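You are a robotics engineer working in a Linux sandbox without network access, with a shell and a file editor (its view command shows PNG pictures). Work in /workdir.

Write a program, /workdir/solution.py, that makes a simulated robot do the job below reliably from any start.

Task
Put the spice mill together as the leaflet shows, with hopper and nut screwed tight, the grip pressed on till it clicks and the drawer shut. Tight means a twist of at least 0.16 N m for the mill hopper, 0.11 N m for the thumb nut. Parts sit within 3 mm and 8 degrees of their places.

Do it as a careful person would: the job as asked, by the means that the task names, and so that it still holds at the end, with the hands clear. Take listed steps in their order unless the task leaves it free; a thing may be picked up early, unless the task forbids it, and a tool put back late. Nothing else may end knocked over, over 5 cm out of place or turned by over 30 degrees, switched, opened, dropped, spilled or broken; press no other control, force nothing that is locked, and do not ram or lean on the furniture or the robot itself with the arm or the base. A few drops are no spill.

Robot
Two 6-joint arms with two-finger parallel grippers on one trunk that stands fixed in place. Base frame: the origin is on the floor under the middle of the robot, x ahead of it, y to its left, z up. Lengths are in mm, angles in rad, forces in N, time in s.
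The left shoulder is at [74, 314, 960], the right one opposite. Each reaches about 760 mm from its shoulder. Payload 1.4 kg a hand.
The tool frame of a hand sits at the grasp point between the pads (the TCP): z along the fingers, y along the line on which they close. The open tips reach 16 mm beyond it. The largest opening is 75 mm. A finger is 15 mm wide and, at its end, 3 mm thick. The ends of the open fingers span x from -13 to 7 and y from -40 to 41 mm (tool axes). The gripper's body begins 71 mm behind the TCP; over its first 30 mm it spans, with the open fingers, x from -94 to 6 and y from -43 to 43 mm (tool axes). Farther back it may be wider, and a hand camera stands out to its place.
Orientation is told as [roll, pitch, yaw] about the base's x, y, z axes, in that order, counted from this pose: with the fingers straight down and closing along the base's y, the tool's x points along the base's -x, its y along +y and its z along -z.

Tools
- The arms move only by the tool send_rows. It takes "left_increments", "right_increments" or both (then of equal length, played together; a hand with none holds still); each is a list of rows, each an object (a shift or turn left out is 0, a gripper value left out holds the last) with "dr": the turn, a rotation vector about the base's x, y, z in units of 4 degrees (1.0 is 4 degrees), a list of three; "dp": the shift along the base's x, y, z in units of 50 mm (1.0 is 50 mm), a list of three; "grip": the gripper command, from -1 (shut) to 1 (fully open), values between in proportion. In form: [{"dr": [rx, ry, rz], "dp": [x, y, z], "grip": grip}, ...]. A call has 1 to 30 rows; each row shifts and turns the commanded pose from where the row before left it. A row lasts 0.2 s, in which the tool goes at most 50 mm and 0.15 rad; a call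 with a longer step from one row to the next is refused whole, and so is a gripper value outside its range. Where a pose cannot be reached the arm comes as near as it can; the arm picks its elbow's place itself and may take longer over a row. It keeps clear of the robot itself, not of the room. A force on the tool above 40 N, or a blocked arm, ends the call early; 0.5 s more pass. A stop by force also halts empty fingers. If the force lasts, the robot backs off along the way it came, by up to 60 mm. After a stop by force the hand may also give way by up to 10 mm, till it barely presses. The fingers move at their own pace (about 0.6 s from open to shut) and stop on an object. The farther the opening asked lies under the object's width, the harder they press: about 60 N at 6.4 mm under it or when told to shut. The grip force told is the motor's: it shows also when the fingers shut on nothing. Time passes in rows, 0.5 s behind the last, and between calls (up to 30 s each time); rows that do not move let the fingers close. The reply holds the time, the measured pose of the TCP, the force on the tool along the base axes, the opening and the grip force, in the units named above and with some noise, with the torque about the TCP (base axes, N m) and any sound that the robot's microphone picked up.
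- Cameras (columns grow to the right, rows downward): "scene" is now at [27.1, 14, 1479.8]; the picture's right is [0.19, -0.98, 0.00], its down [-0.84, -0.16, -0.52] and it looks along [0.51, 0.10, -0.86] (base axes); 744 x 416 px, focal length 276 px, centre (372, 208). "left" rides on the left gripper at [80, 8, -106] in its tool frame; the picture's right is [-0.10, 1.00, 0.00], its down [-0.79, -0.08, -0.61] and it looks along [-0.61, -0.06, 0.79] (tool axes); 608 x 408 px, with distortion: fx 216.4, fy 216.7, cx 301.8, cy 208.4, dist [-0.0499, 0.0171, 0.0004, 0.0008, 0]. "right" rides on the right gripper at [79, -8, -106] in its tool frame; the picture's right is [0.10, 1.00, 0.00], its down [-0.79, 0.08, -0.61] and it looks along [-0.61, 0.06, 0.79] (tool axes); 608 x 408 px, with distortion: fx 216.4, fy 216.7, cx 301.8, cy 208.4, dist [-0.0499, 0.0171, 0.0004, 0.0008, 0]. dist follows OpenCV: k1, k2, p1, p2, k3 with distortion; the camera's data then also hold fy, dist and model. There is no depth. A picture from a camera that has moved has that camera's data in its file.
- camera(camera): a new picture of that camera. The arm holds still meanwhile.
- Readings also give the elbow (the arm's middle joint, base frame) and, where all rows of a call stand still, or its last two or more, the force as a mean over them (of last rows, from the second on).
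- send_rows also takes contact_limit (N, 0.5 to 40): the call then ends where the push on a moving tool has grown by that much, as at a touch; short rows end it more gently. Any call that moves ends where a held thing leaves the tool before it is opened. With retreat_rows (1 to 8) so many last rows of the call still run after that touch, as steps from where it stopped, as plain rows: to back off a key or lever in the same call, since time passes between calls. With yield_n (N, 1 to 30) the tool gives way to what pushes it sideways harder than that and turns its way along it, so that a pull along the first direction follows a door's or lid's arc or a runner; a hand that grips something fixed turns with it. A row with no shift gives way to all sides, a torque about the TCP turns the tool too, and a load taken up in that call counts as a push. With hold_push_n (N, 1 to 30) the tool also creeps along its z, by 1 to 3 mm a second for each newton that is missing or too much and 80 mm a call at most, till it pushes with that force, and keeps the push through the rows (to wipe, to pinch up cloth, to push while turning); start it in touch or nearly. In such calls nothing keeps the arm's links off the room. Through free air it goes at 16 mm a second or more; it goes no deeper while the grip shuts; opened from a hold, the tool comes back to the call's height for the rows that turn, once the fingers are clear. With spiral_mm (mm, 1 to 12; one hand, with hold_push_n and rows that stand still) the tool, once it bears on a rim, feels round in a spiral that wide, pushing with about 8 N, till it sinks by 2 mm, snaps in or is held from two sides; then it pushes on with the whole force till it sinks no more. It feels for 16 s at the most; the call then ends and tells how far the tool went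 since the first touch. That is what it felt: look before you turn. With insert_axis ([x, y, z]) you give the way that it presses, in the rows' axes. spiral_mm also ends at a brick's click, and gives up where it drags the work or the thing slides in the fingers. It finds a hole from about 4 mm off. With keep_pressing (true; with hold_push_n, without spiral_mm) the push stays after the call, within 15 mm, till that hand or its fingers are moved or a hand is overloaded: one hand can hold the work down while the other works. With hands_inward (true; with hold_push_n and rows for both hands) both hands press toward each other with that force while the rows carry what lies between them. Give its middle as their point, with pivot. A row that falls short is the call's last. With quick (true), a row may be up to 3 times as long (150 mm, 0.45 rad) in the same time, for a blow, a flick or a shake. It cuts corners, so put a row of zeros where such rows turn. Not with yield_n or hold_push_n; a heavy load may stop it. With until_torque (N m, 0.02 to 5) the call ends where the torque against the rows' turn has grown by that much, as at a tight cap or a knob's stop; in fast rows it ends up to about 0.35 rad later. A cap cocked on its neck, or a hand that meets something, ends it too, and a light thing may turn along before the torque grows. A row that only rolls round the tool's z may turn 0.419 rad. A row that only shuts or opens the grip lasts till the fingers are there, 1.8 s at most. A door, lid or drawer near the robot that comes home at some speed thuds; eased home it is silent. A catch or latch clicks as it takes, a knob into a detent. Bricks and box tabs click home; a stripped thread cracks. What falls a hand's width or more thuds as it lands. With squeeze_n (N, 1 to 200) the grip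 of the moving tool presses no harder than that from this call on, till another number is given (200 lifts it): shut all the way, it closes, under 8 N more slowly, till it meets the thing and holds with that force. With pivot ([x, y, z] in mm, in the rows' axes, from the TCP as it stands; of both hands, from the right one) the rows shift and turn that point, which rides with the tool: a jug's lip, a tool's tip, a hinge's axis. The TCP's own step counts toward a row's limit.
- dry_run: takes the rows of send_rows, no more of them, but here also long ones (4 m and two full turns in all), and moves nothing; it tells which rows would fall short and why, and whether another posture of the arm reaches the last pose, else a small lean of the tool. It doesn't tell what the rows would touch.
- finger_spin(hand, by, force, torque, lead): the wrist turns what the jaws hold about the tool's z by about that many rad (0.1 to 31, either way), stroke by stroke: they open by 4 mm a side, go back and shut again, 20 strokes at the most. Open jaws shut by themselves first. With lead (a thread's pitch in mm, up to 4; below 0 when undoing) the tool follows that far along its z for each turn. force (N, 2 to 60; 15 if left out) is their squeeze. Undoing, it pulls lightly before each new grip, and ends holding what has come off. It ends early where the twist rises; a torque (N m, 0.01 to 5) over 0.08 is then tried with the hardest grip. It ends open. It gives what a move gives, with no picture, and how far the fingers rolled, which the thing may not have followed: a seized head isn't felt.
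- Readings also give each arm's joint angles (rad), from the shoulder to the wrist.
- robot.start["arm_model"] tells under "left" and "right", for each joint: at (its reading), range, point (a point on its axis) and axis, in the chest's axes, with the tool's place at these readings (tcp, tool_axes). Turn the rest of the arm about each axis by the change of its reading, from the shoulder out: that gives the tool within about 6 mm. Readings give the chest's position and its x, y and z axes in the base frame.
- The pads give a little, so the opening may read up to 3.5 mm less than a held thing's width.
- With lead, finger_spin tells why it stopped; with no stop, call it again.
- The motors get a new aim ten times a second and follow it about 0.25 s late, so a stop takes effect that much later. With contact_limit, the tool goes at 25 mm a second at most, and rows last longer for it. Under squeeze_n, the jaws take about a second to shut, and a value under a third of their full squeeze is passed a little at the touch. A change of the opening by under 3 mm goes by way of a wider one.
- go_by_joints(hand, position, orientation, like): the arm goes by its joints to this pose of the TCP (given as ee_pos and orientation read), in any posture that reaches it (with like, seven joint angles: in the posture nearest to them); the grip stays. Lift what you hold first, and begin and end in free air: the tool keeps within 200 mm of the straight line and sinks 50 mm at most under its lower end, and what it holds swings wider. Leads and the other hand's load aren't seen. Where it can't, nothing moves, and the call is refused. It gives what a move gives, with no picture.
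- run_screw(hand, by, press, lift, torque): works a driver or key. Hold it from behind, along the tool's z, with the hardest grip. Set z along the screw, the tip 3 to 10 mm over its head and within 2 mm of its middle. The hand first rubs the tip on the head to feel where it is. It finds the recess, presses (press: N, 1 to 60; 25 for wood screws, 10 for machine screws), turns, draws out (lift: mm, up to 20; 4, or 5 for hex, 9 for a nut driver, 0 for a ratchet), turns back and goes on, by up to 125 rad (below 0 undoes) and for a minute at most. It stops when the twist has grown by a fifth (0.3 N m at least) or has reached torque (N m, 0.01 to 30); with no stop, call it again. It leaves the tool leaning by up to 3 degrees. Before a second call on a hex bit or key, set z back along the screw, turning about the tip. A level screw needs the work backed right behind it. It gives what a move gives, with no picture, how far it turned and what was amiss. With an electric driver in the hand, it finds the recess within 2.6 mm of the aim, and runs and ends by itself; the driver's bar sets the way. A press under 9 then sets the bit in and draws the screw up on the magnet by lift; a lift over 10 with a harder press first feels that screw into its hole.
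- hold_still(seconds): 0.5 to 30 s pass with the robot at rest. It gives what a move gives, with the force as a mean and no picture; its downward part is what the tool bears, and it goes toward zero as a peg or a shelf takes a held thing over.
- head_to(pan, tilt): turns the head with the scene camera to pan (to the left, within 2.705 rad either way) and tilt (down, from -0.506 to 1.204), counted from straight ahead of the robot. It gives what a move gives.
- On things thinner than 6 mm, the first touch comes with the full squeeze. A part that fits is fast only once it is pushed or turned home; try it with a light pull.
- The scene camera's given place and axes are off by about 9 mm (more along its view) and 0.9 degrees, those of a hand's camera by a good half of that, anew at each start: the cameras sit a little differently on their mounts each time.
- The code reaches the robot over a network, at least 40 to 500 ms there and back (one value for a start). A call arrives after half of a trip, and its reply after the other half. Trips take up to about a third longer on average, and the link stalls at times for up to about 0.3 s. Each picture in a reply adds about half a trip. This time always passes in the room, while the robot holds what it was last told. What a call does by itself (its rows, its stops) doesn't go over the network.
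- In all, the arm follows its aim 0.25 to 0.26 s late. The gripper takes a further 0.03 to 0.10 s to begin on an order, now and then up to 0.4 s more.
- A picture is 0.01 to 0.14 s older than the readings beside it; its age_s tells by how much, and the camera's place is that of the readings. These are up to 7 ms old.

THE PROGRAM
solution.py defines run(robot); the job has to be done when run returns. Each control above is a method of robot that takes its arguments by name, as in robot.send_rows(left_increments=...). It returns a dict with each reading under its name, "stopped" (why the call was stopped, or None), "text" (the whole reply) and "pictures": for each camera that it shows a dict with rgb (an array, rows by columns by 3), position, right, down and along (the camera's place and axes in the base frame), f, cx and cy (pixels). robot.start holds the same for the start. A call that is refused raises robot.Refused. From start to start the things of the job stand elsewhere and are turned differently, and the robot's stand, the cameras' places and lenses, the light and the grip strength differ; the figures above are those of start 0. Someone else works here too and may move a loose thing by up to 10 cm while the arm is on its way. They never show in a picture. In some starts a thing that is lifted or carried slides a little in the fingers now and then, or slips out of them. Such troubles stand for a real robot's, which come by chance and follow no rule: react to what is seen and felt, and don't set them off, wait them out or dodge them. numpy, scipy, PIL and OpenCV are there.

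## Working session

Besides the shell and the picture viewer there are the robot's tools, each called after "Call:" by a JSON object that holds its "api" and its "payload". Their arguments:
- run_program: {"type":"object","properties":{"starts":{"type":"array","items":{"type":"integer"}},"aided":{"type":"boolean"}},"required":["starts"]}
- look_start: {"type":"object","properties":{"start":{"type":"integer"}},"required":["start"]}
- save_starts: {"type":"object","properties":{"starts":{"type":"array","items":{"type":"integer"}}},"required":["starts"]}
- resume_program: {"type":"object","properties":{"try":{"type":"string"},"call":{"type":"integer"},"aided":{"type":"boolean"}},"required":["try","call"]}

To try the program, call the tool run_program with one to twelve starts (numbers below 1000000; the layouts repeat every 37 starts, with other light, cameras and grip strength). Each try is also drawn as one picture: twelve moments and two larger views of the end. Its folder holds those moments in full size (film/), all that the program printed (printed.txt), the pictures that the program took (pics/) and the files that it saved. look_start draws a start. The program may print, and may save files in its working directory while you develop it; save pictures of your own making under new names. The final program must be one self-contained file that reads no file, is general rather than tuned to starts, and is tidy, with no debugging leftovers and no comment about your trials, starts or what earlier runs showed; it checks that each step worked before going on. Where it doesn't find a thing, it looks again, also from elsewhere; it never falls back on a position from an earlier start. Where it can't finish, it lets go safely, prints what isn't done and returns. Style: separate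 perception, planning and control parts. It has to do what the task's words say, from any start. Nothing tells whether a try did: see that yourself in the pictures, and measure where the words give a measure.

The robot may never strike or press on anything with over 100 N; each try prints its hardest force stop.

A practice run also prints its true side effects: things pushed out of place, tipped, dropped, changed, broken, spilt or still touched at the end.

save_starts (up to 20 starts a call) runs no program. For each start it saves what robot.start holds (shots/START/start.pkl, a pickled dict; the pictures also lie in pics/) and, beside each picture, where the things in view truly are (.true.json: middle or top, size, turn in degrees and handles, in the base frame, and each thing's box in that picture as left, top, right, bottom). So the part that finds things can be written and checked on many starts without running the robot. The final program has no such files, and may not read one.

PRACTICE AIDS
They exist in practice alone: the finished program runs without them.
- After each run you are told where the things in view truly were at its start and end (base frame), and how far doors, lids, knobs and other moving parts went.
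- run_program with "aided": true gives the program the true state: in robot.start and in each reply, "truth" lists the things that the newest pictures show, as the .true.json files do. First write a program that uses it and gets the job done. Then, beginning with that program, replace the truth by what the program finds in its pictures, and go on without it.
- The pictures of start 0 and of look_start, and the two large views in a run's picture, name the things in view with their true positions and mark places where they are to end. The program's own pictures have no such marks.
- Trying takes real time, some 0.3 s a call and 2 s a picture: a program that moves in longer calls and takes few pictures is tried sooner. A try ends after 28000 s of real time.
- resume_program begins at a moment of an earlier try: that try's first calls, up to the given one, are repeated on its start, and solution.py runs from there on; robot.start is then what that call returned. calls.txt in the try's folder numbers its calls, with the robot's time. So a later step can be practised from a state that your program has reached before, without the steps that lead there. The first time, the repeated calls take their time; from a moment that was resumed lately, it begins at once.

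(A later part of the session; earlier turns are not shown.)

Call:
{"api": "run_program", "payload": {"starts": [75,77,87,85,88,91,97,99,103,105,82,79], "aided": true}}

```text
start 75: the program ran to its end; ended at 745 s after 440 calls; force stops 0; side effects: none; picture: runs/028_start75/film.png
truly, at the start (base frame, mm): spice mill case middle [469.0, 173.0, 796.0], turned -90.0 degrees; spice drawer middle [340.0, 23.0, 774.0], turned -90.0 degrees; ring burr middle [424.0, 320.0, 764.0], turned 58.0 degrees; burr spindle middle [514.0, 333.0, 814.0], turned -90.0 degrees; hopper cover middle [321.0, 482.0, 762.0], turned 175.0 degrees; thrust collar middle [361.0, 301.0, 757.0], turned -175.0 degrees; mill crank middle [507.0, -33.0, 766.0], turned -167.0 degrees; mill hopper middle [435.0, 429.0, 777.0], turned -70.0 degrees; thumb nut middle [346.0, 238.0, 762.0], turned -39.0 degrees; crank grip middle [310.0, -142.0, 771.0], turned 152.0 degrees; pastry board middle [424.0, 173.0, 753.0], turned -90.0 degrees
truly, at the end (base frame, mm): spice mill case middle [483.0, 172.0, 796.0], turned -90.0 degrees; spice drawer middle [466.0, 173.0, 786.0], turned -90.0 degrees; burr spindle middle [486.0, 163.0, 881.0], turned -121.0 degrees; hopper cover middle [486.0, 161.0, 892.0], turned 95.0 degrees; thrust collar middle [485.0, 158.0, 908.0], turned 138.0 degrees; mill crank middle [466.0, 126.0, 920.0], turned -121.0 degrees; mill hopper middle [488.0, 172.0, 854.0], turned -99.0 degrees; thumb nut middle [337.0, 131.0, 762.0], turned -81.0 degrees; crank grip middle [325.0, -143.0, 771.0], turned 153.0 degrees
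Trying again: the cover slipped out of the fingers.
Trying again: the crank is not to be seen on the mill.
Trying again: the crank is not to be seen on the mill.
Trying again: the crank is not to be seen on the mill.
Not finished: development limit: setbacks. Not done: thumb nut, grip.

start 77: the program ran to its end; ended at 317 s after 158 calls; force stops 0; side effects: none; picture: runs/028_start77/film.png
truly, at the start (base frame, mm): spice mill case middle [399.0, 102.0, 796.0], turned -90.0 degrees; spice drawer middle [300.0, -2.0, 774.0], turned -133.0 degrees; ring burr middle [249.0, 407.0, 764.0], turned 163.0 degrees; burr spindle middle [444.0, 262.0, 814.0], turned -90.0 degrees; hopper cover middle [421.0, 350.0, 762.0], turned 121.0 degrees; thrust collar middle [245.0, 223.0, 757.0], turned 159.0 degrees; mill crank middle [429.0, -68.0, 766.0], turned 27.0 degrees; mill hopper middle [294.0, 352.0, 777.0], turned 48.0 degrees; thumb nut middle [390.0, -218.0, 762.0], turned -57.0 degrees; crank grip middle [243.0, -30.0, 771.0], turned 26.0 degrees; pastry board middle [354.0, 102.0, 753.0], turned -90.0 degrees; mill leaflet middle [658.0, 102.0, 873.0], turned -90.0 degrees
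truly, at the end (base frame, mm): spice mill case middle [399.0, 102.0, 796.0], turned -90.0 degrees; spice drawer middle [315.0, 105.0, 785.0], turned -93.0 degrees; ring burr middle [249.0, 407.0, 764.0], turned 163.0 degrees; burr spindle middle [444.0, 262.0, 814.0], turned -90.0 degrees; hopper cover middle [421.0, 350.0, 762.0], turned 121.0 degrees; thrust collar middle [245.0, 224.0, 757.0], turned 159.0 degrees; mill crank middle [429.0, -68.0, 766.0], turned 27.0 degrees; mill hopper middle [294.0, 352.0, 777.0], turned 48.0 degrees; thumb nut middle [391.0, -218.0, 762.0], turned -57.0 degrees; crank grip middle [243.0, -30.0, 771.0], turned 26.0 degrees
Trying again: the drawer slipped out of the fingers.
Trying again: the fingers met something on their way down.
Trying again: the fingers met something on their way down.
Trying again: the right arm stopped: stopped in row 1 (right hand): the arm was blocked (hand on something outside); the commanded pose is now the measured one.
Not finished: development limit: setbacks. Not done: drawer, ring burr, spindle, hopper, cover, collar, crank, thumb nut, grip.

start 87: the program ran to its end; ended at 636 s after 352 calls; force stops 0; side effects: none; picture: runs/028_start87/film.png
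truly, at the start (base frame, mm): spice mill case middle [469.0, 31.0, 796.0], turned -90.0 degrees; spice drawer middle [333.0, -90.0, 774.0], turned -77.0 degrees; ring burr middle [457.0, 233.0, 764.0], turned -117.0 degrees; burr spindle middle [514.0, 191.0, 814.0], turned -90.0 degrees; hopper cover middle [367.0, 203.0, 762.0], turned -85.0 degrees; thrust collar middle [320.0, 313.0, 757.0], turned 155.0 degrees; mill crank middle [535.0, -211.0, 766.0], turned -113.0 degrees; mill hopper middle [420.0, 314.0, 777.0], turned -167.0 degrees; thumb nut middle [493.0, -129.0, 762.0], turned -92.0 degrees; crank grip middle [404.0, -273.0, 771.0], turned -76.0 degrees; pastry board middle [424.0, 31.0, 753.0], turned -90.0 degrees
truly, at the end (base frame, mm): spice mill case middle [470.0, 31.0, 796.0], turned -90.0 degrees; spice drawer middle [452.0, 31.0, 786.0], turned -91.0 degrees; burr spindle middle [476.0, 24.0, 899.0], turned -101.0 degrees; hopper cover middle [476.0, 26.0, 894.0], turned -105.0 degrees; thrust collar middle [478.0, 20.0, 909.0], turned 64.0 degrees; mill crank middle [475.0, -25.0, 925.0], turned -101.0 degrees; mill hopper middle [475.0, 31.0, 854.0], turned 162.0 degrees; thumb nut middle [340.0, 67.0, 762.0], turned -117.0 degrees; crank grip middle [405.0, -273.0, 771.0], turned -76.0 degrees
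Trying again: the crank slipped out of the fingers.
Trying again: the crank is not to be seen on the mill.
Trying again: the crank is not to be seen on the mill.
Trying again: the crank is not to be seen on the mill.
Not finished: development limit: setbacks. Not done: thumb nut, grip.

start 85: the program ran to its end; ended at 679 s after 372 calls; force stops 1, the hardest at 40 N; side effects: none; picture: runs/028_start85/film.png
truly, at the start (base frame, mm): spice mill case middle [417.0, 16.0, 796.0], turned 61.0 degrees; spice drawer middle [540.0, -194.0, 773.0], turned 148.0 degrees; ring burr middle [530.0, 363.0, 764.0], turned -113.0 degrees; burr spindle middle [548.0, 294.0, 814.0], turned -90.0 degrees; hopper cover middle [428.0, 240.0, 762.0], turned 163.0 degrees; thrust collar middle [360.0, 127.0, 757.0], turned 149.0 degrees; mill crank middle [625.0, -98.0, 766.0], turned -67.0 degrees; mill hopper middle [403.0, 449.0, 777.0], turned 138.0 degrees; thumb nut middle [401.0, -149.0, 762.0], turned 22.0 degrees; crank grip middle [318.0, -120.0, 771.0], turned 150.0 degrees
truly, at the end (base frame, mm): spice mill case middle [417.0, 16.0, 796.0], turned 61.0 degrees; spice drawer middle [432.0, 8.0, 786.0], turned 61.0 degrees; ring burr middle [413.0, 19.0, 840.0], turned -164.0 degrees; burr spindle middle [556.0, -52.0, 782.0], turned 159.0 degrees; hopper cover middle [551.0, -65.0, 778.0], turned -142.0 degrees; thrust collar middle [545.0, -79.0, 772.0], turned 176.0 degrees; mill crank middle [571.0, -107.0, 763.0], turned -17.0 degrees; mill hopper middle [413.0, 19.0, 854.0], turned 63.0 degrees; thumb nut middle [533.0, -107.0, 764.0], turned -12.0 degrees; crank grip middle [318.0, -120.0, 771.0], turned 150.0 degrees
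Trying again: the crank is not to be seen on the mill.
Trying again: the thumb nut slipped out of the fingers.
Trying again: the fingers met something on their way down.
Trying again: the right arm stopped: stopped in row 2 (right hand): the force on the tool passed its limit at 40 N (the readings are from after the stop); the commanded pose is now the measured one.
Not finished: development limit: setbacks. Not done: thumb nut, grip.

start 88: the program ran to its end; ended at 577 s after 299 calls; force stops 0; side effects: mill crank is still touched; mill nut is still touched; mill lid does not stay where it was left; mill crank does not stay where it was left; mill collar does not stay where it was left; picture: runs/028_start88/film.png
truly, at the start (base frame, mm): spice mill case middle [505.0, -4.0, 796.0], turned -90.0 degrees; spice drawer middle [357.0, -110.0, 774.0], turned 150.0 degrees; ring burr middle [329.0, 282.0, 764.0], turned 43.0 degrees; burr spindle middle [550.0, 156.0, 814.0], turned -90.0 degrees; hopper cover middle [476.0, 192.0, 762.0], turned -30.0 degrees; thrust collar middle [396.0, 330.0, 754.0], turned 179.0 degrees; mill crank middle [598.0, -264.0, 766.0], turned -116.0 degrees; mill hopper middle [530.0, 284.0, 777.0], turned -58.0 degrees; thumb nut middle [444.0, -223.0, 762.0], turned -49.0 degrees; crank grip middle [372.0, -413.0, 753.0], turned -154.0 degrees; pastry board middle [460.0, -4.0, 753.0], turned -90.0 degrees
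truly, at the end (base frame, mm): spice mill case middle [467.0, 376.0, 796.0], turned -84.0 degrees; spice drawer middle [449.0, 374.0, 786.0], turned -84.0 degrees; ring burr middle [472.0, 376.0, 840.0], turned 55.0 degrees; burr spindle middle [261.0, 482.0, 933.0], turned -4.0 degrees; hopper cover middle [271.0, 473.0, 921.0], turned -21.0 degrees; thrust collar middle [262.0, 481.0, 931.0], turned 47.0 degrees; mill crank middle [260.0, 505.0, 988.0], turned -6.0 degrees; mill hopper middle [472.0, 376.0, 854.0], turned -78.0 degrees; thumb nut middle [227.0, 513.0, 974.0], turned -3.0 degrees; crank grip middle [372.0, -413.0, 753.0], turned -154.0 degrees; pastry board middle [422.0, 370.0, 753.0], turned -85.0 degrees
Trying again: the crank is not to be seen on the mill.
Trying again: the left arm stopped: stopped in row 7 (left hand): the arm was blocked; the commanded pose is now the measured one.
Trying again: the left arm stopped: stopped in row 3 (left hand): the arm was blocked (hand on something outside); the commanded pose is now the measured one.
Trying again: the left arm stopped: stopped in row 4 (left hand): the arm was blocked (hand on something outside); the commanded pose is now the measured one.
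Not finished: development limit: setbacks. Not done: thumb nut, grip.

start 91: the program ran to its end; ended at 58 s after 27 calls; force stops 0; side effects: none; picture: runs/028_start91/film.png
truly, at the start (base frame, mm): spice mill case middle [438.0, 207.0, 796.0], turned -90.0 degrees; spice drawer middle [316.0, 59.0, 774.0], turned -173.0 degrees; ring burr middle [522.0, 475.0, 764.0], turned 151.0 degrees; burr spindle middle [483.0, 367.0, 814.0], turned -90.0 degrees; hopper cover middle [276.0, 446.0, 762.0], turned -92.0 degrees; thrust collar middle [261.0, 139.0, 757.0], turned 38.0 degrees; mill crank middle [527.0, 26.0, 766.0], turned 125.0 degrees; mill hopper middle [390.0, 520.0, 777.0], turned -135.0 degrees; thumb nut middle [458.0, -149.0, 750.0], turned 5.0 degrees; crank grip middle [292.0, 256.0, 771.0], turned -63.0 degrees; pastry board middle [393.0, 207.0, 753.0], turned -90.0 degrees
truly, at the end (base frame, mm): spice mill case middle [438.0, 207.0, 796.0], turned -90.0 degrees; spice drawer middle [316.0, 59.0, 774.0], turned -173.0 degrees; ring burr middle [522.0, 475.0, 764.0], turned 151.0 degrees; burr spindle middle [483.0, 367.0, 814.0], turned -90.0 degrees; hopper cover middle [276.0, 446.0, 762.0], turned -92.0 degrees; thrust collar middle [261.0, 139.0, 757.0], turned 38.0 degrees; mill crank middle [527.0, 26.0, 766.0], turned 125.0 degrees; mill hopper middle [390.0, 520.0, 777.0], turned -135.0 degrees; thumb nut middle [458.0, -149.0, 750.0], turned 5.0 degrees; crank grip middle [292.0, 256.0, 771.0], turned -63.0 degrees; pastry board middle [393.0, 207.0, 753.0], turned -90.0 degrees
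Not finished: the right arm can't reach its next pose. Not done: drawer, ring burr, spindle, hopper, cover, collar, crank, thumb nut, grip.

start 97: the program ran to its end; ended at 931 s after 444 calls; force stops 0; side effects: none; picture: runs/028_start97/film.png
truly, at the start (base frame, mm): spice mill case middle [469.0, 173.0, 796.0], turned -90.0 degrees; spice drawer middle [346.0, -51.0, 774.0], turned 14.0 degrees; ring burr middle [434.0, 437.0, 764.0], turned -110.0 degrees; burr spindle middle [514.0, 333.0, 814.0], turned -90.0 degrees; hopper cover middle [586.0, 479.0, 762.0], turned -119.0 degrees; thrust collar middle [286.0, 278.0, 757.0], turned -17.0 degrees; mill crank middle [533.0, -137.0, 766.0], turned 135.0 degrees; mill hopper middle [301.0, 483.0, 777.0], turned 64.0 degrees; thumb nut middle [432.0, -172.0, 751.0], turned -179.0 degrees; crank grip middle [327.0, -169.0, 759.0], turned -10.0 degrees; pastry board middle [424.0, 173.0, 753.0], turned -90.0 degrees
truly, at the end (base frame, mm): spice mill case middle [471.0, 173.0, 796.0], turned -91.0 degrees; spice drawer middle [453.0, 172.0, 786.0], turned -91.0 degrees; hopper cover middle [475.0, 172.0, 885.0], turned -145.0 degrees; thrust collar middle [475.0, 172.0, 901.0], turned 36.0 degrees; mill crank middle [476.0, 137.0, 922.0], turned -90.0 degrees; mill hopper middle [476.0, 173.0, 854.0], turned -16.0 degrees; thumb nut middle [475.0, 171.0, 933.0], turned 117.0 degrees; crank grip middle [476.0, 101.0, 937.0], turned 58.0 degrees
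The spice mill is put together.

start 99: the program ran to its end; ended at 1169 s after 515 calls; force stops 0; side effects: none; picture: runs/028_start99/film.png
truly, at the start (base frame, mm): spice mill case middle [575.0, -4.0, 796.0], turned -90.0 degrees; spice drawer middle [694.0, -252.0, 774.0], turned 52.0 degrees; ring burr middle [535.0, 247.0, 764.0], turned 78.0 degrees; burr spindle middle [620.0, 156.0, 814.0], turned -90.0 degrees; hopper cover middle [425.0, 175.0, 762.0], turned -72.0 degrees; thrust collar middle [379.0, -25.0, 757.0], turned 63.0 degrees; mill crank middle [433.0, -340.0, 757.0], turned 180.0 degrees; mill hopper middle [576.0, 328.0, 774.0], turned -139.0 degrees; thumb nut middle [385.0, -234.0, 762.0], turned 65.0 degrees; crank grip middle [530.0, -303.0, 771.0], turned -170.0 degrees
truly, at the end (base frame, mm): spice mill case middle [576.0, -4.0, 796.0], turned -90.0 degrees; spice drawer middle [558.0, -4.0, 786.0], turned -90.0 degrees; ring burr middle [581.0, -4.0, 840.0], turned 133.0 degrees; burr spindle middle [582.0, -4.0, 876.0], turned -109.0 degrees; hopper cover middle [426.0, 175.0, 762.0], turned -72.0 degrees; thrust collar middle [397.0, -84.0, 757.0], turned 61.0 degrees; mill crank middle [433.0, -335.0, 754.0], turned 179.0 degrees; mill hopper middle [580.0, -4.0, 854.0], turned 144.0 degrees; thumb nut middle [386.0, -234.0, 762.0], turned 65.0 degrees; crank grip middle [530.0, -303.0, 771.0], turned -170.0 degrees
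Trying again: the mill is not where it was.
Trying again: the hopper doesn't get tight.
Trying again: the hopper doesn't get tight.
Not finished: development limit: time. Not done: hopper, cover, collar, crank, thumb nut, grip.

start 103: the program ran to its end; ended at 893 s after 469 calls; force stops 0; side effects: none; picture: runs/028_start103/film.png
truly, at the start (base frame, mm): spice mill case middle [434.0, 137.0, 796.0], turned -90.0 degrees; spice drawer middle [304.0, -13.0, 774.0], turned -90.0 degrees; ring burr middle [395.0, 452.0, 764.0], turned 89.0 degrees; burr spindle middle [479.0, 297.0, 814.0], turned -90.0 degrees; hopper cover middle [267.0, 363.0, 762.0], turned 40.0 degrees; thrust collar middle [272.0, 260.0, 757.0], turned 148.0 degrees; mill crank middle [495.0, -146.0, 766.0], turned 156.0 degrees; mill hopper middle [363.0, 286.0, 777.0], turned 141.0 degrees; thumb nut middle [516.0, -42.0, 762.0], turned -153.0 degrees; crank grip middle [470.0, -62.0, 771.0], turned -124.0 degrees; pastry board middle [389.0, 137.0, 753.0], turned -90.0 degrees
truly, at the end (base frame, mm): spice mill case middle [434.0, 137.0, 796.0], turned -90.0 degrees; spice drawer middle [417.0, 137.0, 786.0], turned -90.0 degrees; hopper cover middle [440.0, 136.0, 885.0], turned -65.0 degrees; thrust collar middle [440.0, 136.0, 901.0], turned -167.0 degrees; mill crank middle [439.0, 101.0, 922.0], turned -91.0 degrees; mill hopper middle [439.0, 137.0, 854.0], turned 115.0 degrees; thumb nut middle [439.0, 136.0, 932.0], turned 62.0 degrees; crank grip middle [439.0, 66.0, 937.0], turned -109.0 degrees
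The spice mill is put together.

start 105: the program ran to its end; ended at 672 s after 382 calls; force stops 1, the hardest at 41 N; side effects: mill nut is still touched; picture: runs/028_start105/film.png
truly, at the start (base frame, mm): spice mill case middle [505.0, 137.0, 796.0], turned -90.0 degrees; spice drawer middle [558.0, -65.0, 774.0], turned -165.0 degrees; ring burr middle [552.0, 487.0, 752.0], turned 16.0 degrees; burr spindle middle [550.0, 297.0, 814.0], turned -90.0 degrees; hopper cover middle [394.0, 292.0, 762.0], turned -18.0 degrees; thrust collar middle [383.0, 471.0, 754.0], turned -178.0 degrees; mill crank middle [350.0, -195.0, 763.0], turned 144.0 degrees; mill hopper middle [472.0, 414.0, 777.0], turned -134.0 degrees; thumb nut middle [422.0, -211.0, 751.0], turned -33.0 degrees; crank grip middle [522.0, -165.0, 771.0], turned -24.0 degrees; pastry board middle [460.0, 137.0, 753.0], turned -90.0 degrees
truly, at the end (base frame, mm): spice mill case middle [495.0, 138.0, 796.0], turned -89.0 degrees; spice drawer middle [477.0, 137.0, 786.0], turned -89.0 degrees; ring burr middle [500.0, 138.0, 840.0], turned 3.0 degrees; burr spindle middle [210.0, 502.0, 921.0], turned -55.0 degrees; hopper cover middle [209.0, 501.0, 903.0], turned -4.0 degrees; thrust collar middle [211.0, 502.0, 918.0], turned -162.0 degrees; mill crank middle [235.0, 475.0, 963.0], turned -55.0 degrees; mill hopper middle [500.0, 138.0, 854.0], turned -158.0 degrees; thumb nut middle [217.0, 505.0, 983.0], turned 70.0 degrees; crank grip middle [522.0, -166.0, 771.0], turned -24.0 degrees
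Trying again: the crank is not to be seen on the mill.
Trying again: the left arm stopped: stopped in row 6 (left hand): the force on the tool passed its limit at 41 N (the readings are from after the stop); the commanded pose is now the measured one.
Not finished: no place to put the thumb nut down. Not done: thumb nut, grip.

start 82: the program ran to its end; ended at 972 s after 497 calls; force stops 0; side effects: none; picture: runs/028_start82/film.png
truly, at the start (base frame, mm): spice mill case middle [505.0, -4.0, 796.0], turned -90.0 degrees; spice drawer middle [576.0, -238.0, 774.0], turned 2.0 degrees; ring burr middle [337.0, 34.0, 764.0], turned 152.0 degrees; burr spindle middle [550.0, 156.0, 814.0], turned -90.0 degrees; hopper cover middle [534.0, 252.0, 762.0], turned 145.0 degrees; thrust collar middle [452.0, 135.0, 757.0], turned 90.0 degrees; mill crank middle [455.0, -361.0, 754.0], turned 44.0 degrees; mill hopper middle [451.0, 296.0, 777.0], turned -70.0 degrees; thumb nut middle [406.0, -109.0, 762.0], turned 122.0 degrees; crank grip middle [363.0, -136.0, 771.0], turned -124.0 degrees; pastry board middle [460.0, -4.0, 753.0], turned -90.0 degrees
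truly, at the end (base frame, mm): spice mill case middle [518.0, 4.0, 796.0], turned -101.0 degrees; spice drawer middle [500.0, 7.0, 786.0], turned -101.0 degrees; burr spindle middle [499.0, -7.0, 885.0], turned -162.0 degrees; hopper cover middle [493.0, -9.0, 891.0], turned 74.0 degrees; thrust collar middle [482.0, -14.0, 901.0], turned 17.0 degrees; mill crank middle [448.0, -27.0, 888.0], turned -163.0 degrees; mill hopper middle [523.0, 3.0, 854.0], turned -109.0 degrees; thumb nut middle [423.0, 31.0, 762.0], turned 117.0 degrees; crank grip middle [363.0, -137.0, 771.0], turned -124.0 degrees
Trying again: the crank is not to be seen on the mill.
Trying again: the crank is not to be seen on the mill.
Trying again: the crank is not to be seen on the mill.
Trying again: the crank is not to be seen on the mill.
Not finished: development limit: setbacks. Not done: thumb nut, grip.

start 79: the program ran to its end; ended at 981 s after 484 calls; force stops 0; side effects: none; picture: runs/028_start79/film.png
truly, at the start (base frame, mm): spice mill case middle [511.0, 63.0, 796.0], turned -90.0 degrees; spice drawer middle [407.0, -132.0, 774.0], turned 38.0 degrees; ring burr middle [593.0, 373.0, 764.0], turned -164.0 degrees; burr spindle middle [556.0, 223.0, 814.0], turned -90.0 degrees; hopper cover middle [346.0, 176.0, 762.0], turned -34.0 degrees; thrust collar middle [452.0, 416.0, 746.0], turned 90.0 degrees; mill crank middle [544.0, -128.0, 766.0], turned -176.0 degrees; mill hopper middle [512.0, 303.0, 777.0], turned -65.0 degrees; thumb nut middle [531.0, -240.0, 762.0], turned -118.0 degrees; crank grip middle [360.0, -197.0, 771.0], turned -139.0 degrees; pastry board middle [466.0, 63.0, 753.0], turned -90.0 degrees
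truly, at the end (base frame, mm): spice mill case middle [513.0, 62.0, 796.0], turned -90.0 degrees; spice drawer middle [495.0, 62.0, 786.0], turned -90.0 degrees; burr spindle middle [521.0, 61.0, 901.0], turned -13.0 degrees; hopper cover middle [516.0, 62.0, 890.0], turned -44.0 degrees; thrust collar middle [523.0, 60.0, 905.0], turned 41.0 degrees; mill crank middle [567.0, 49.0, 930.0], turned -13.0 degrees; mill hopper middle [518.0, 62.0, 854.0], turned -108.0 degrees; thumb nut middle [382.0, 58.0, 762.0], turned -126.0 degrees; crank grip middle [361.0, -197.0, 771.0], turned -139.0 degrees
Trying again: the crank is not to be seen on the mill.
Trying again: the left arm stopped: stopped in row 1 (left hand): the arm was blocked; the commanded pose is now the measured one.
Trying again: the crank is not to be seen on the mill.
Trying again: the crank is not to be seen on the mill.
Not finished: development limit: setbacks. Not done: thumb nut, grip.
```

```bash
cd /workdir; sort -k2 -n /tmp/mem.txt | tail -2; grep -h END runs/028*/log.txt | cut -c3-; grep -v '^[23]' runs/028_start87/log.txt | cut -c3-210 | sed -n '10,200p'
```

```text
03:36:53 2238 2.51
03:36:38 2304 1.62
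 893s c469 #63 END cpu 70 rss 270
 672s c382 #76 END cpu 80 rss 397
 745s c440 #89 END cpu 96 rss 388
 317s c158 #45 END cpu 65 rss 264
 981s c484 #78 END cpu 82 rss 419
 972s c497 #77 END cpu 84 rss 384
 679s c372 #71 END cpu 87 rss 384
 636s c352 #62 END cpu 67 rss 406
 577s c299 #52 END cpu 64 rss 390
  58s c27 #7 END cpu 7 rss 221
 931s c444 #68 END cpu 76 rss 393
1168s c515 #77 END cpu 86 rss 269
  95s c44 #15 find ring burr 0.76 (0.69) at [464. 237. 764.] tilt 0 |true err [ 0.2  0.7 -0.2] tilt 0
  95s c45 #16 MOVE drawer right mount hold (0, 10, 26) pitch 15>15 gap 74 cost 1.8 to [330.  23. 763.]
 120s c47 #17 close drawer 0.10 (0.13) at [345. -94. 775.] tilt 0 |true err [-15.   59.1   0.7] tilt 0 dyaw 5.2
 122s c49 #18 find drawer 0.82 (0.76) at [ 358. -153.  775.] tilt 0 |true err [-2.1  0.2  1.2] tilt 0 dyaw 0.1
 128s c51 #19 MOVE drawer right mount hold (0, 10, 26) pitch 30>30 gap 74 cost 0.6 to [330.  23. 763.]
 134s c53 #20 close drawer 0.82 (0.77) at [ 357. -154.  776.] tilt 0 |true err [-3.  -0.6  1.9] tilt 0 dyaw 0.0
 139s c56 #20 picked gap 56.3 miss [-1.3  0.8  0.8]
 145s c61 #21 held 0.72 [ 0.2 -0.2  0.6] [-0.2  0.3 -0.3]; wide 0.72 [ 0.2 -0.2  0.6] [-0.2  0.3 -0.3] |true err [-2.5  1.4  2.5] tilt 0 dyaw 0.6 own tilt 0.6
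 145s c61 #21 mill 0.81 [0.1 2.  2.1] [-0.01  0.04  0.28]
 155s c64 #21 drawer out 36.6 way 9 F [-2.0, -2.3, 1.1]
 172s c72 #22 mill 0.72 [-0.9 -3.1  1.6] [-0.06  0.02 -0.28]
 172s c72 #22 knob left gap 34 p45 left 0: seen 0.64 [  0.2 -88.   13. ], thought out 36.6
 179s c78 #22 picked gap 16.6 miss [-0.4  0.3 -0.7]
 181s c79 #22 pushed: out -0.3 F [-10.9, 3.7, 7.4]
 190s c84 #23 MOVE ring burr left mount hold (0, 0, 20) pitch 30>30 gap 60 cost 0.5 to [482.  35. 828.]
 196s c87 #24 close ring burr 0.73 (0.78) at [464. 237. 764.] tilt 0 |true err [ 1.1  0.5 -0.4] tilt 0
 202s c91 #24 picked gap 41.0 miss [ 0.7 -0.9 -0.8]
 208s c96 #25 held 0.70 [0.3 0.4 1.3] [0.2 0.8 0. ]; wide 0.70 [0.6 0.5 1.2] [ 0.1  0.9 -0.1] |true err [-0.5 -2.5  2. ] tilt 1 own tilt 1.0
 208s c96 #25 mill 0.71 [-1.7 -1.6  1.9] [ 0.03  0.02 -0.02]
 212s c99 #25   lower 0.0 0.0: 2.4 F [-0.5, 0.6, 2.8]
 215s c102 #26 mill 0.65 [-2.  -2.4  2.1] [ 0.04  0.03 -0.19]
 215s c102 #26 VERIFY ring burr 0.51 off [ 1.1  0.9 -0.2] tilt 0.6 |true foot 76.0 (seat 76.3) tilt 0
 220s c104 #27 MOVE spindle left mount hold (0, 0, 70) pitch 30>30 gap 28 cost 0.1 to [482.  35. 820.]
 226s c108 #28 close spindle 0.50 (0.74) at [522. 194. 814.] tilt 0 |true err [ 0.9 -1.4  0.3] tilt 0
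 232s c113 #28 picked gap 8.6 miss [ 0.6  1.5 -1.5]
 237s c118 #29 held 0.49 [-0.2 -0.1 -1. ] [0.3 0.1 0. ]; wide 0.50 [-0.5 -0.1 -0.9] [ 0.3 -0.2 -0. ] |true err [-0.9 -0.9  2.3] tilt 0 own tilt 0.2
 237s c118 #29 mill 0.72 [-1.1 -0.2  1.9] [0.04 0.05 0.17]
 242s c121 #29   lower 0.0 0.0: 0.6 F [0.6, -0.8, 3.5]
 245s c124 #30 mill 0.72 [-1.4 -0.5  1.9] [0.1  0.08 0.14]
 245s c124 #30 VERIFY spindle 0.35 off [0.6 1.4 0.3] tilt 0.4 |true foot 68.0 (seat 68.3) tilt 0
 251s c127 #31 MOVE hopper left mount hold (0, 0, 38) pitch 45>45 gap 75 cost 2.3 to [482.  35. 829.]
 257s c130 #32 close hopper 0.73 (0.69) at [427. 318. 778.] tilt 1 |true err [1.9 1.  0.7] tilt 0
 261s c133 #32 picked gap 56.6 miss [-0.  -0.6 -0.6]
 268s c138 #33 held 0.82 [-0.1 -0.4 -0.3] [0.  0.8 0. ]; wide 0.84 [ 1.5 -0.3 -2.2] [ 0.2  4.8 -0. ] |true err [-0.6 -2.8  3.4] tilt 1 own tilt 1.1
 268s c138 #33 mill 0.80 [-0.4 -3.   1.1] [-0.04  0.08  0.27]
 278s c146 #33   lower 0.0 0.0: 6.5 F [0.8, 1.6, 3.4]
 278s c146 #33 strokes -1.47 1.40
 346s c164 #33   stroke 1.96 h -6.1 M -0.06 STOP
 358s c177 #33 TIGHT 2.01 turns [0.22, 0.13, 0.2, 0.19, 0.23, 0.26, 0.28, 0.24, 0.31, 0.23, 0.48]
 361s c180 #34 mill 0.67 [-1.  -0.2  1.4] [-0.18  0.01 -0.06]
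 361s c180 #34 VERIFY hopper 0.67 off [-1.8  0.7 -0.8] tilt 5.4 |true foot 77.0 (seat 77.0) tilt 0
 366s c182 #35 MOVE cover left mount hold (0, 0, 18) pitch 30>30 gap 39 cost 0.3 to [482.  35. 874.]
 372s c185 #36 close cover 0.77 (0.72) at [374. 205. 763.] tilt 0 |true err [ 1.8 -1.2  1.2] tilt 0
 377s c189 #36 picked gap 20.8 miss [ 1.3  0.8 -0.8]
 384s c194 #37 held 0.75 [ 0.8 -0.3 -0.2] [ 0.2  0.1 -0. ]; wide 0.75 [ 1.3 -0.4 -0.5] [ 0.3 -0.3 -0. ] |true err [ 0.7 -2.4  2.6] tilt 1 own tilt 0.4
 384s c194 #37 mill 0.70 [-1.5 -1.5  2.6] [ 0.08  0.13 -0.27]
 392s c200 #37   lower 0.0 0.0: 0.8 F [2.2, -0.5, 0.2]
 395s c203 #38 mill 0.67 [ 0.1 -0.4  2.9] [ 0.25  0.27 -0.19]
 395s c203 #38 VERIFY cover 0.73 off [-0.1 -0.1  0.5] tilt 1.2 |true foot 122.0 (seat 122.5) tilt 0
 401s c206 #39 MOVE collar left mount hold (0, 0, 8) pitch 30>30 gap 47 cost 0.2 to [482.  35. 895.]
 407s c209 #40 close collar 0.81 (0.80) at [327. 317. 758.] tilt 0 |true err [2.7 2.9 0.8] tilt 0
 413s c213 #40 picked gap 27.5 miss [-0.3  0.5  1.2]
 421s c218 #41 held 0.76 [ 0.1 -0.2  0.6] [ 0.1  0.8 -0. ]; wide 0.75 [ 1.9 -0.5 -0.4] [0.2 0.4 0.2] |true err [ 1.6 -1.4  2. ] tilt 0 own tilt 1.3
 421s c218 #41 mill 0.70 [-0.3 -0.2  2.4] [ 0.11  0.27 -0.24]
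 427s c223 #41   lower 0.0 0.0: 0.1 F [2.8, -1.1, 2.8]
 430s c226 #42 mill 0.67 [-0.  -0.2  3.4] [ 0.19  0.13 -0.39]
 430s c226 #42 VERIFY collar 0.58 off [-0.5 -0.2  0.3] tilt 2.0 |true foot 143.0 (seat 143.3) tilt 0
 436s c229 #43 MOVE crank right mount hold (24, 0, 8) pitch 45>45 gap 29 cost 2.7 to [482.  35. 908.]
 443s c232 #44 close crank 0.64 (0.81) at [ 543. -209.  765.] tilt 0 |true err [-2.  -2.8 -1.1] tilt 0 dyaw -0.1
 450s c238 #44 picked gap 10.9 miss [-0.4 -0.1  0.3]
 452s c239 #44 SETBACK the crank slipped out of the fingers
 458s c244 #45 find crank 0.74 (0.79) at [ 540. -207.  766.] tilt 0 |true err [-3.  -1.8 -0.2] tilt 0 dyaw 0.2
 465s c246 #46 MOVE crank right mount hold (24, 0, 8) pitch 45>45 gap 29 cost 2.7 to [482.  35. 908.]
 472s c249 #47 close crank 0.64 (0.80) at [ 541. -208.  765.] tilt 0 |true err [-1.9 -2.1 -0.8] tilt 0 dyaw -0.1
 478s c254 #47 picked gap 10.9 miss [0.7 0.5 0.8]
 484s c259 #48 held 0.55 [-0.3  0.1 -0.3] [ 0.1 -0.1 -0.1]; wide 0.55 [-0.4  0.1 -0.4] [ 0.2  0.2 -0. ] |true err [ 0.9 -0.5  0.9] tilt 1 dyaw 0.8 own tilt 0.4
 484s c259 #48 mill 0.75 [0.4 0.5 0.7] [-0.1   0.18  0.18]
 488s c262 #48   lower 0.0 0.0: 12.0 F [-2.1, -3.9, 5.8]
 490s c263 #48   square 0.28: 12.7
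 495s c264 #48   square -0.90: 5.8
 497s c265 #48   square 0.00: 0.4
 501s c269 #49 mill 0.66 [-0.4  0.   0.9] [ 0.01 -0.02  0.04]
 501s c269 #49 VERIFY crank 0.39 off [ 1.1 -3.   9.8] tilt 3.5 |true foot 149.0 (seat 156.3) tilt 5
 501s c269 #49 crank seen 0.33 turn -14.4 pin [ 67.9 -16.7 154.8]
 501s c269 #49 SETBACK the crank is not to be seen on the mill
 510s c273 #50 MOVE thumb nut left mount hold (0, 0, 10) pitch 45>45 gap 41 cost 2.4 to [482.  35. 922.]
 519s c277 #51 close thumb nut 0.68 (0.54) at [ 505. -133.  763.] tilt 0 |true err [ 2.8 -7.3  1.2] tilt 0
 519s c277 #51 RIVAL thumb nut 0.84 (0.81) at [ 500. -132.  767.] tilt 0 |true err [-1.5 -5.9  4.6] tilt 0
 525s c282 #51 picked gap 22.1 miss [-1.3 -1.9  0.6]
 532s c287 #52 held 0.80 [-1.3 -0.2  0.4] [-0.2 -0.7 -0. ]; wide 0.82 [-4.4 -0.3  1.1] [-0.2 -0.8  0.3] |true err [ 1.8 -2.8  2.7] tilt 1 own tilt 0.9
 532s c287 #52 mill 0.71 [ 0.5 -1.1  2.2] [ 0.14  0.25 -0.5 ]
 535s c289 #52   lower 0.0 0.0: 11.1 F [-2.6, 1.6, 2.8]
 535s c290 #53 held 0.80 [-1.   0.   0.2] [-0.1 -0.3 -0. ]; wide 0.82 [-3.7  0.2  0.7] [-0.3  0.   0. ] |true err [ 0.1 -3.   2. ] tilt 2 own tilt 2.1
 535s c290 #53 mill 0.70 [-0.6 -1.8  1.7] [ 0.22  0.12 -1.02]
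 535s c290 #53   seen at [ 7.  -2.2 11.8]
 539s c293 #53   lower 0.0 0.0: 7.0 F [0.4, 0.3, 3.1]
 544s c296 #54 mill 0.75 [-0.3 -1.1  0.2] [ 0.04 -0.06 -0.1 ]
 544s c296 #54 crank seen 0.27 turn -6.1 pin [ 69.6  -7.5 160.7]
 544s c296 #54 SETBACK the crank is not to be seen on the mill
 552s c300 #55 held 0.78 [-0.9 -0.2 -0.1] [ 0.1 -0.1 -0. ]; wide 0.79 [-3.5 -0.   0.6] [ 0.3 -0.2 -0. ] |true err [-0.8 -3.1  3.2] tilt 1 own tilt 0.3
 570s c309 #56 MOVE thumb nut left mount hold (0, 0, 10) pitch 30>30 gap 41 cost 2.2 to [482.  35. 922.]
 577s c312 #57 close thumb nut 0.63 (0.54) at [343.  69. 763.] tilt 0 |true err [-3.7  0.3  0.8] tilt 0
 577s c312 #57 RIVAL thumb nut 0.86 (0.84) at [346.  66. 765.] tilt 0 |true err [-1.4 -2.4  3. ] tilt 0
 582s c316 #57 picked gap 22.1 miss [0.5 0.5 0.1]
 589s c321 #58 held 0.82 [-0.5  0.1  1.2] [-0.1  0.3  0. ]; wide 0.83 [-2.3  0.2  2. ] [-0.5  1.4 -2.1] |true err [-0.7  0.3  4.3] tilt 0 own tilt 0.1
 589s c321 #58 mill 0.58 [-0.5 -0.8  2.1] [ 0.17  0.19 -0.29]
 594s c325 #58   lower 0.0 0.0: 22.2 F [2.6, -0.4, 9.1]
 594s c326 #59 held 0.83 [-0.5  0.3  0.3] [-0.1 -0.   0. ]; wide 0.83 [-2.   0.6  0.9] [-0.2  0.3  2.1] |true err [-1.1  0.9  2.1] tilt 5 own tilt 3.7
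 594s c326 #59 mill 0.54 [-0.7 -1.  -0.5] [ 0.15  0.13 -0.86]
 594s c326 #59   seen at [ 9.1 -6.3 25.1]
 600s c331 #59   lower 0.0 0.0: 23.4 F [-1.3, 1.9, 8.7]
 600s c332 #60 held 0.83 [-0.4 -0.3  0. ] [-0.   0.1 -0. ]; wide 0.83 [-1.3 -0.2  0.4] [-0.   0.5 -0. ] |true err [-2.1  1.5  1.4] tilt 5 own tilt 3.9
 600s c332 #60 mill 0.54 [-1.4 -0.7 -1.3] [ 0.2   0.18 -1.01]
 600s c332 #60   seen at [ 7.8 -5.9 24.2]
 606s c337 #60   lower 2.2 0.0: 2.9 F [2.0, -0.4, 3.4]
 612s c340 #61 mill 0.65 [-0.  -1.5 -0.4] [ 0.04 -0.06 -0.13]
 612s c340 #61 crank seen 0.29 turn -9.4 pin [ 68.8 -11.4 148.2]
 612s c340 #61 SETBACK the crank is not to be seen on the mill
 612s c340 #61 ABORT setbacks
 619s c344 #62 held 0.80 [-0.2 -0.1  0.4] [ 0.1 -0.6 -0. ]; wide 0.80 [ 0.1 -0.2  0.2] [ 0.3 -1.8  0. ] |true err [-2.2 -0.5  4.7] tilt 0 own tilt 0.2
 636s c352 #62 END cpu 67 rss 406
```

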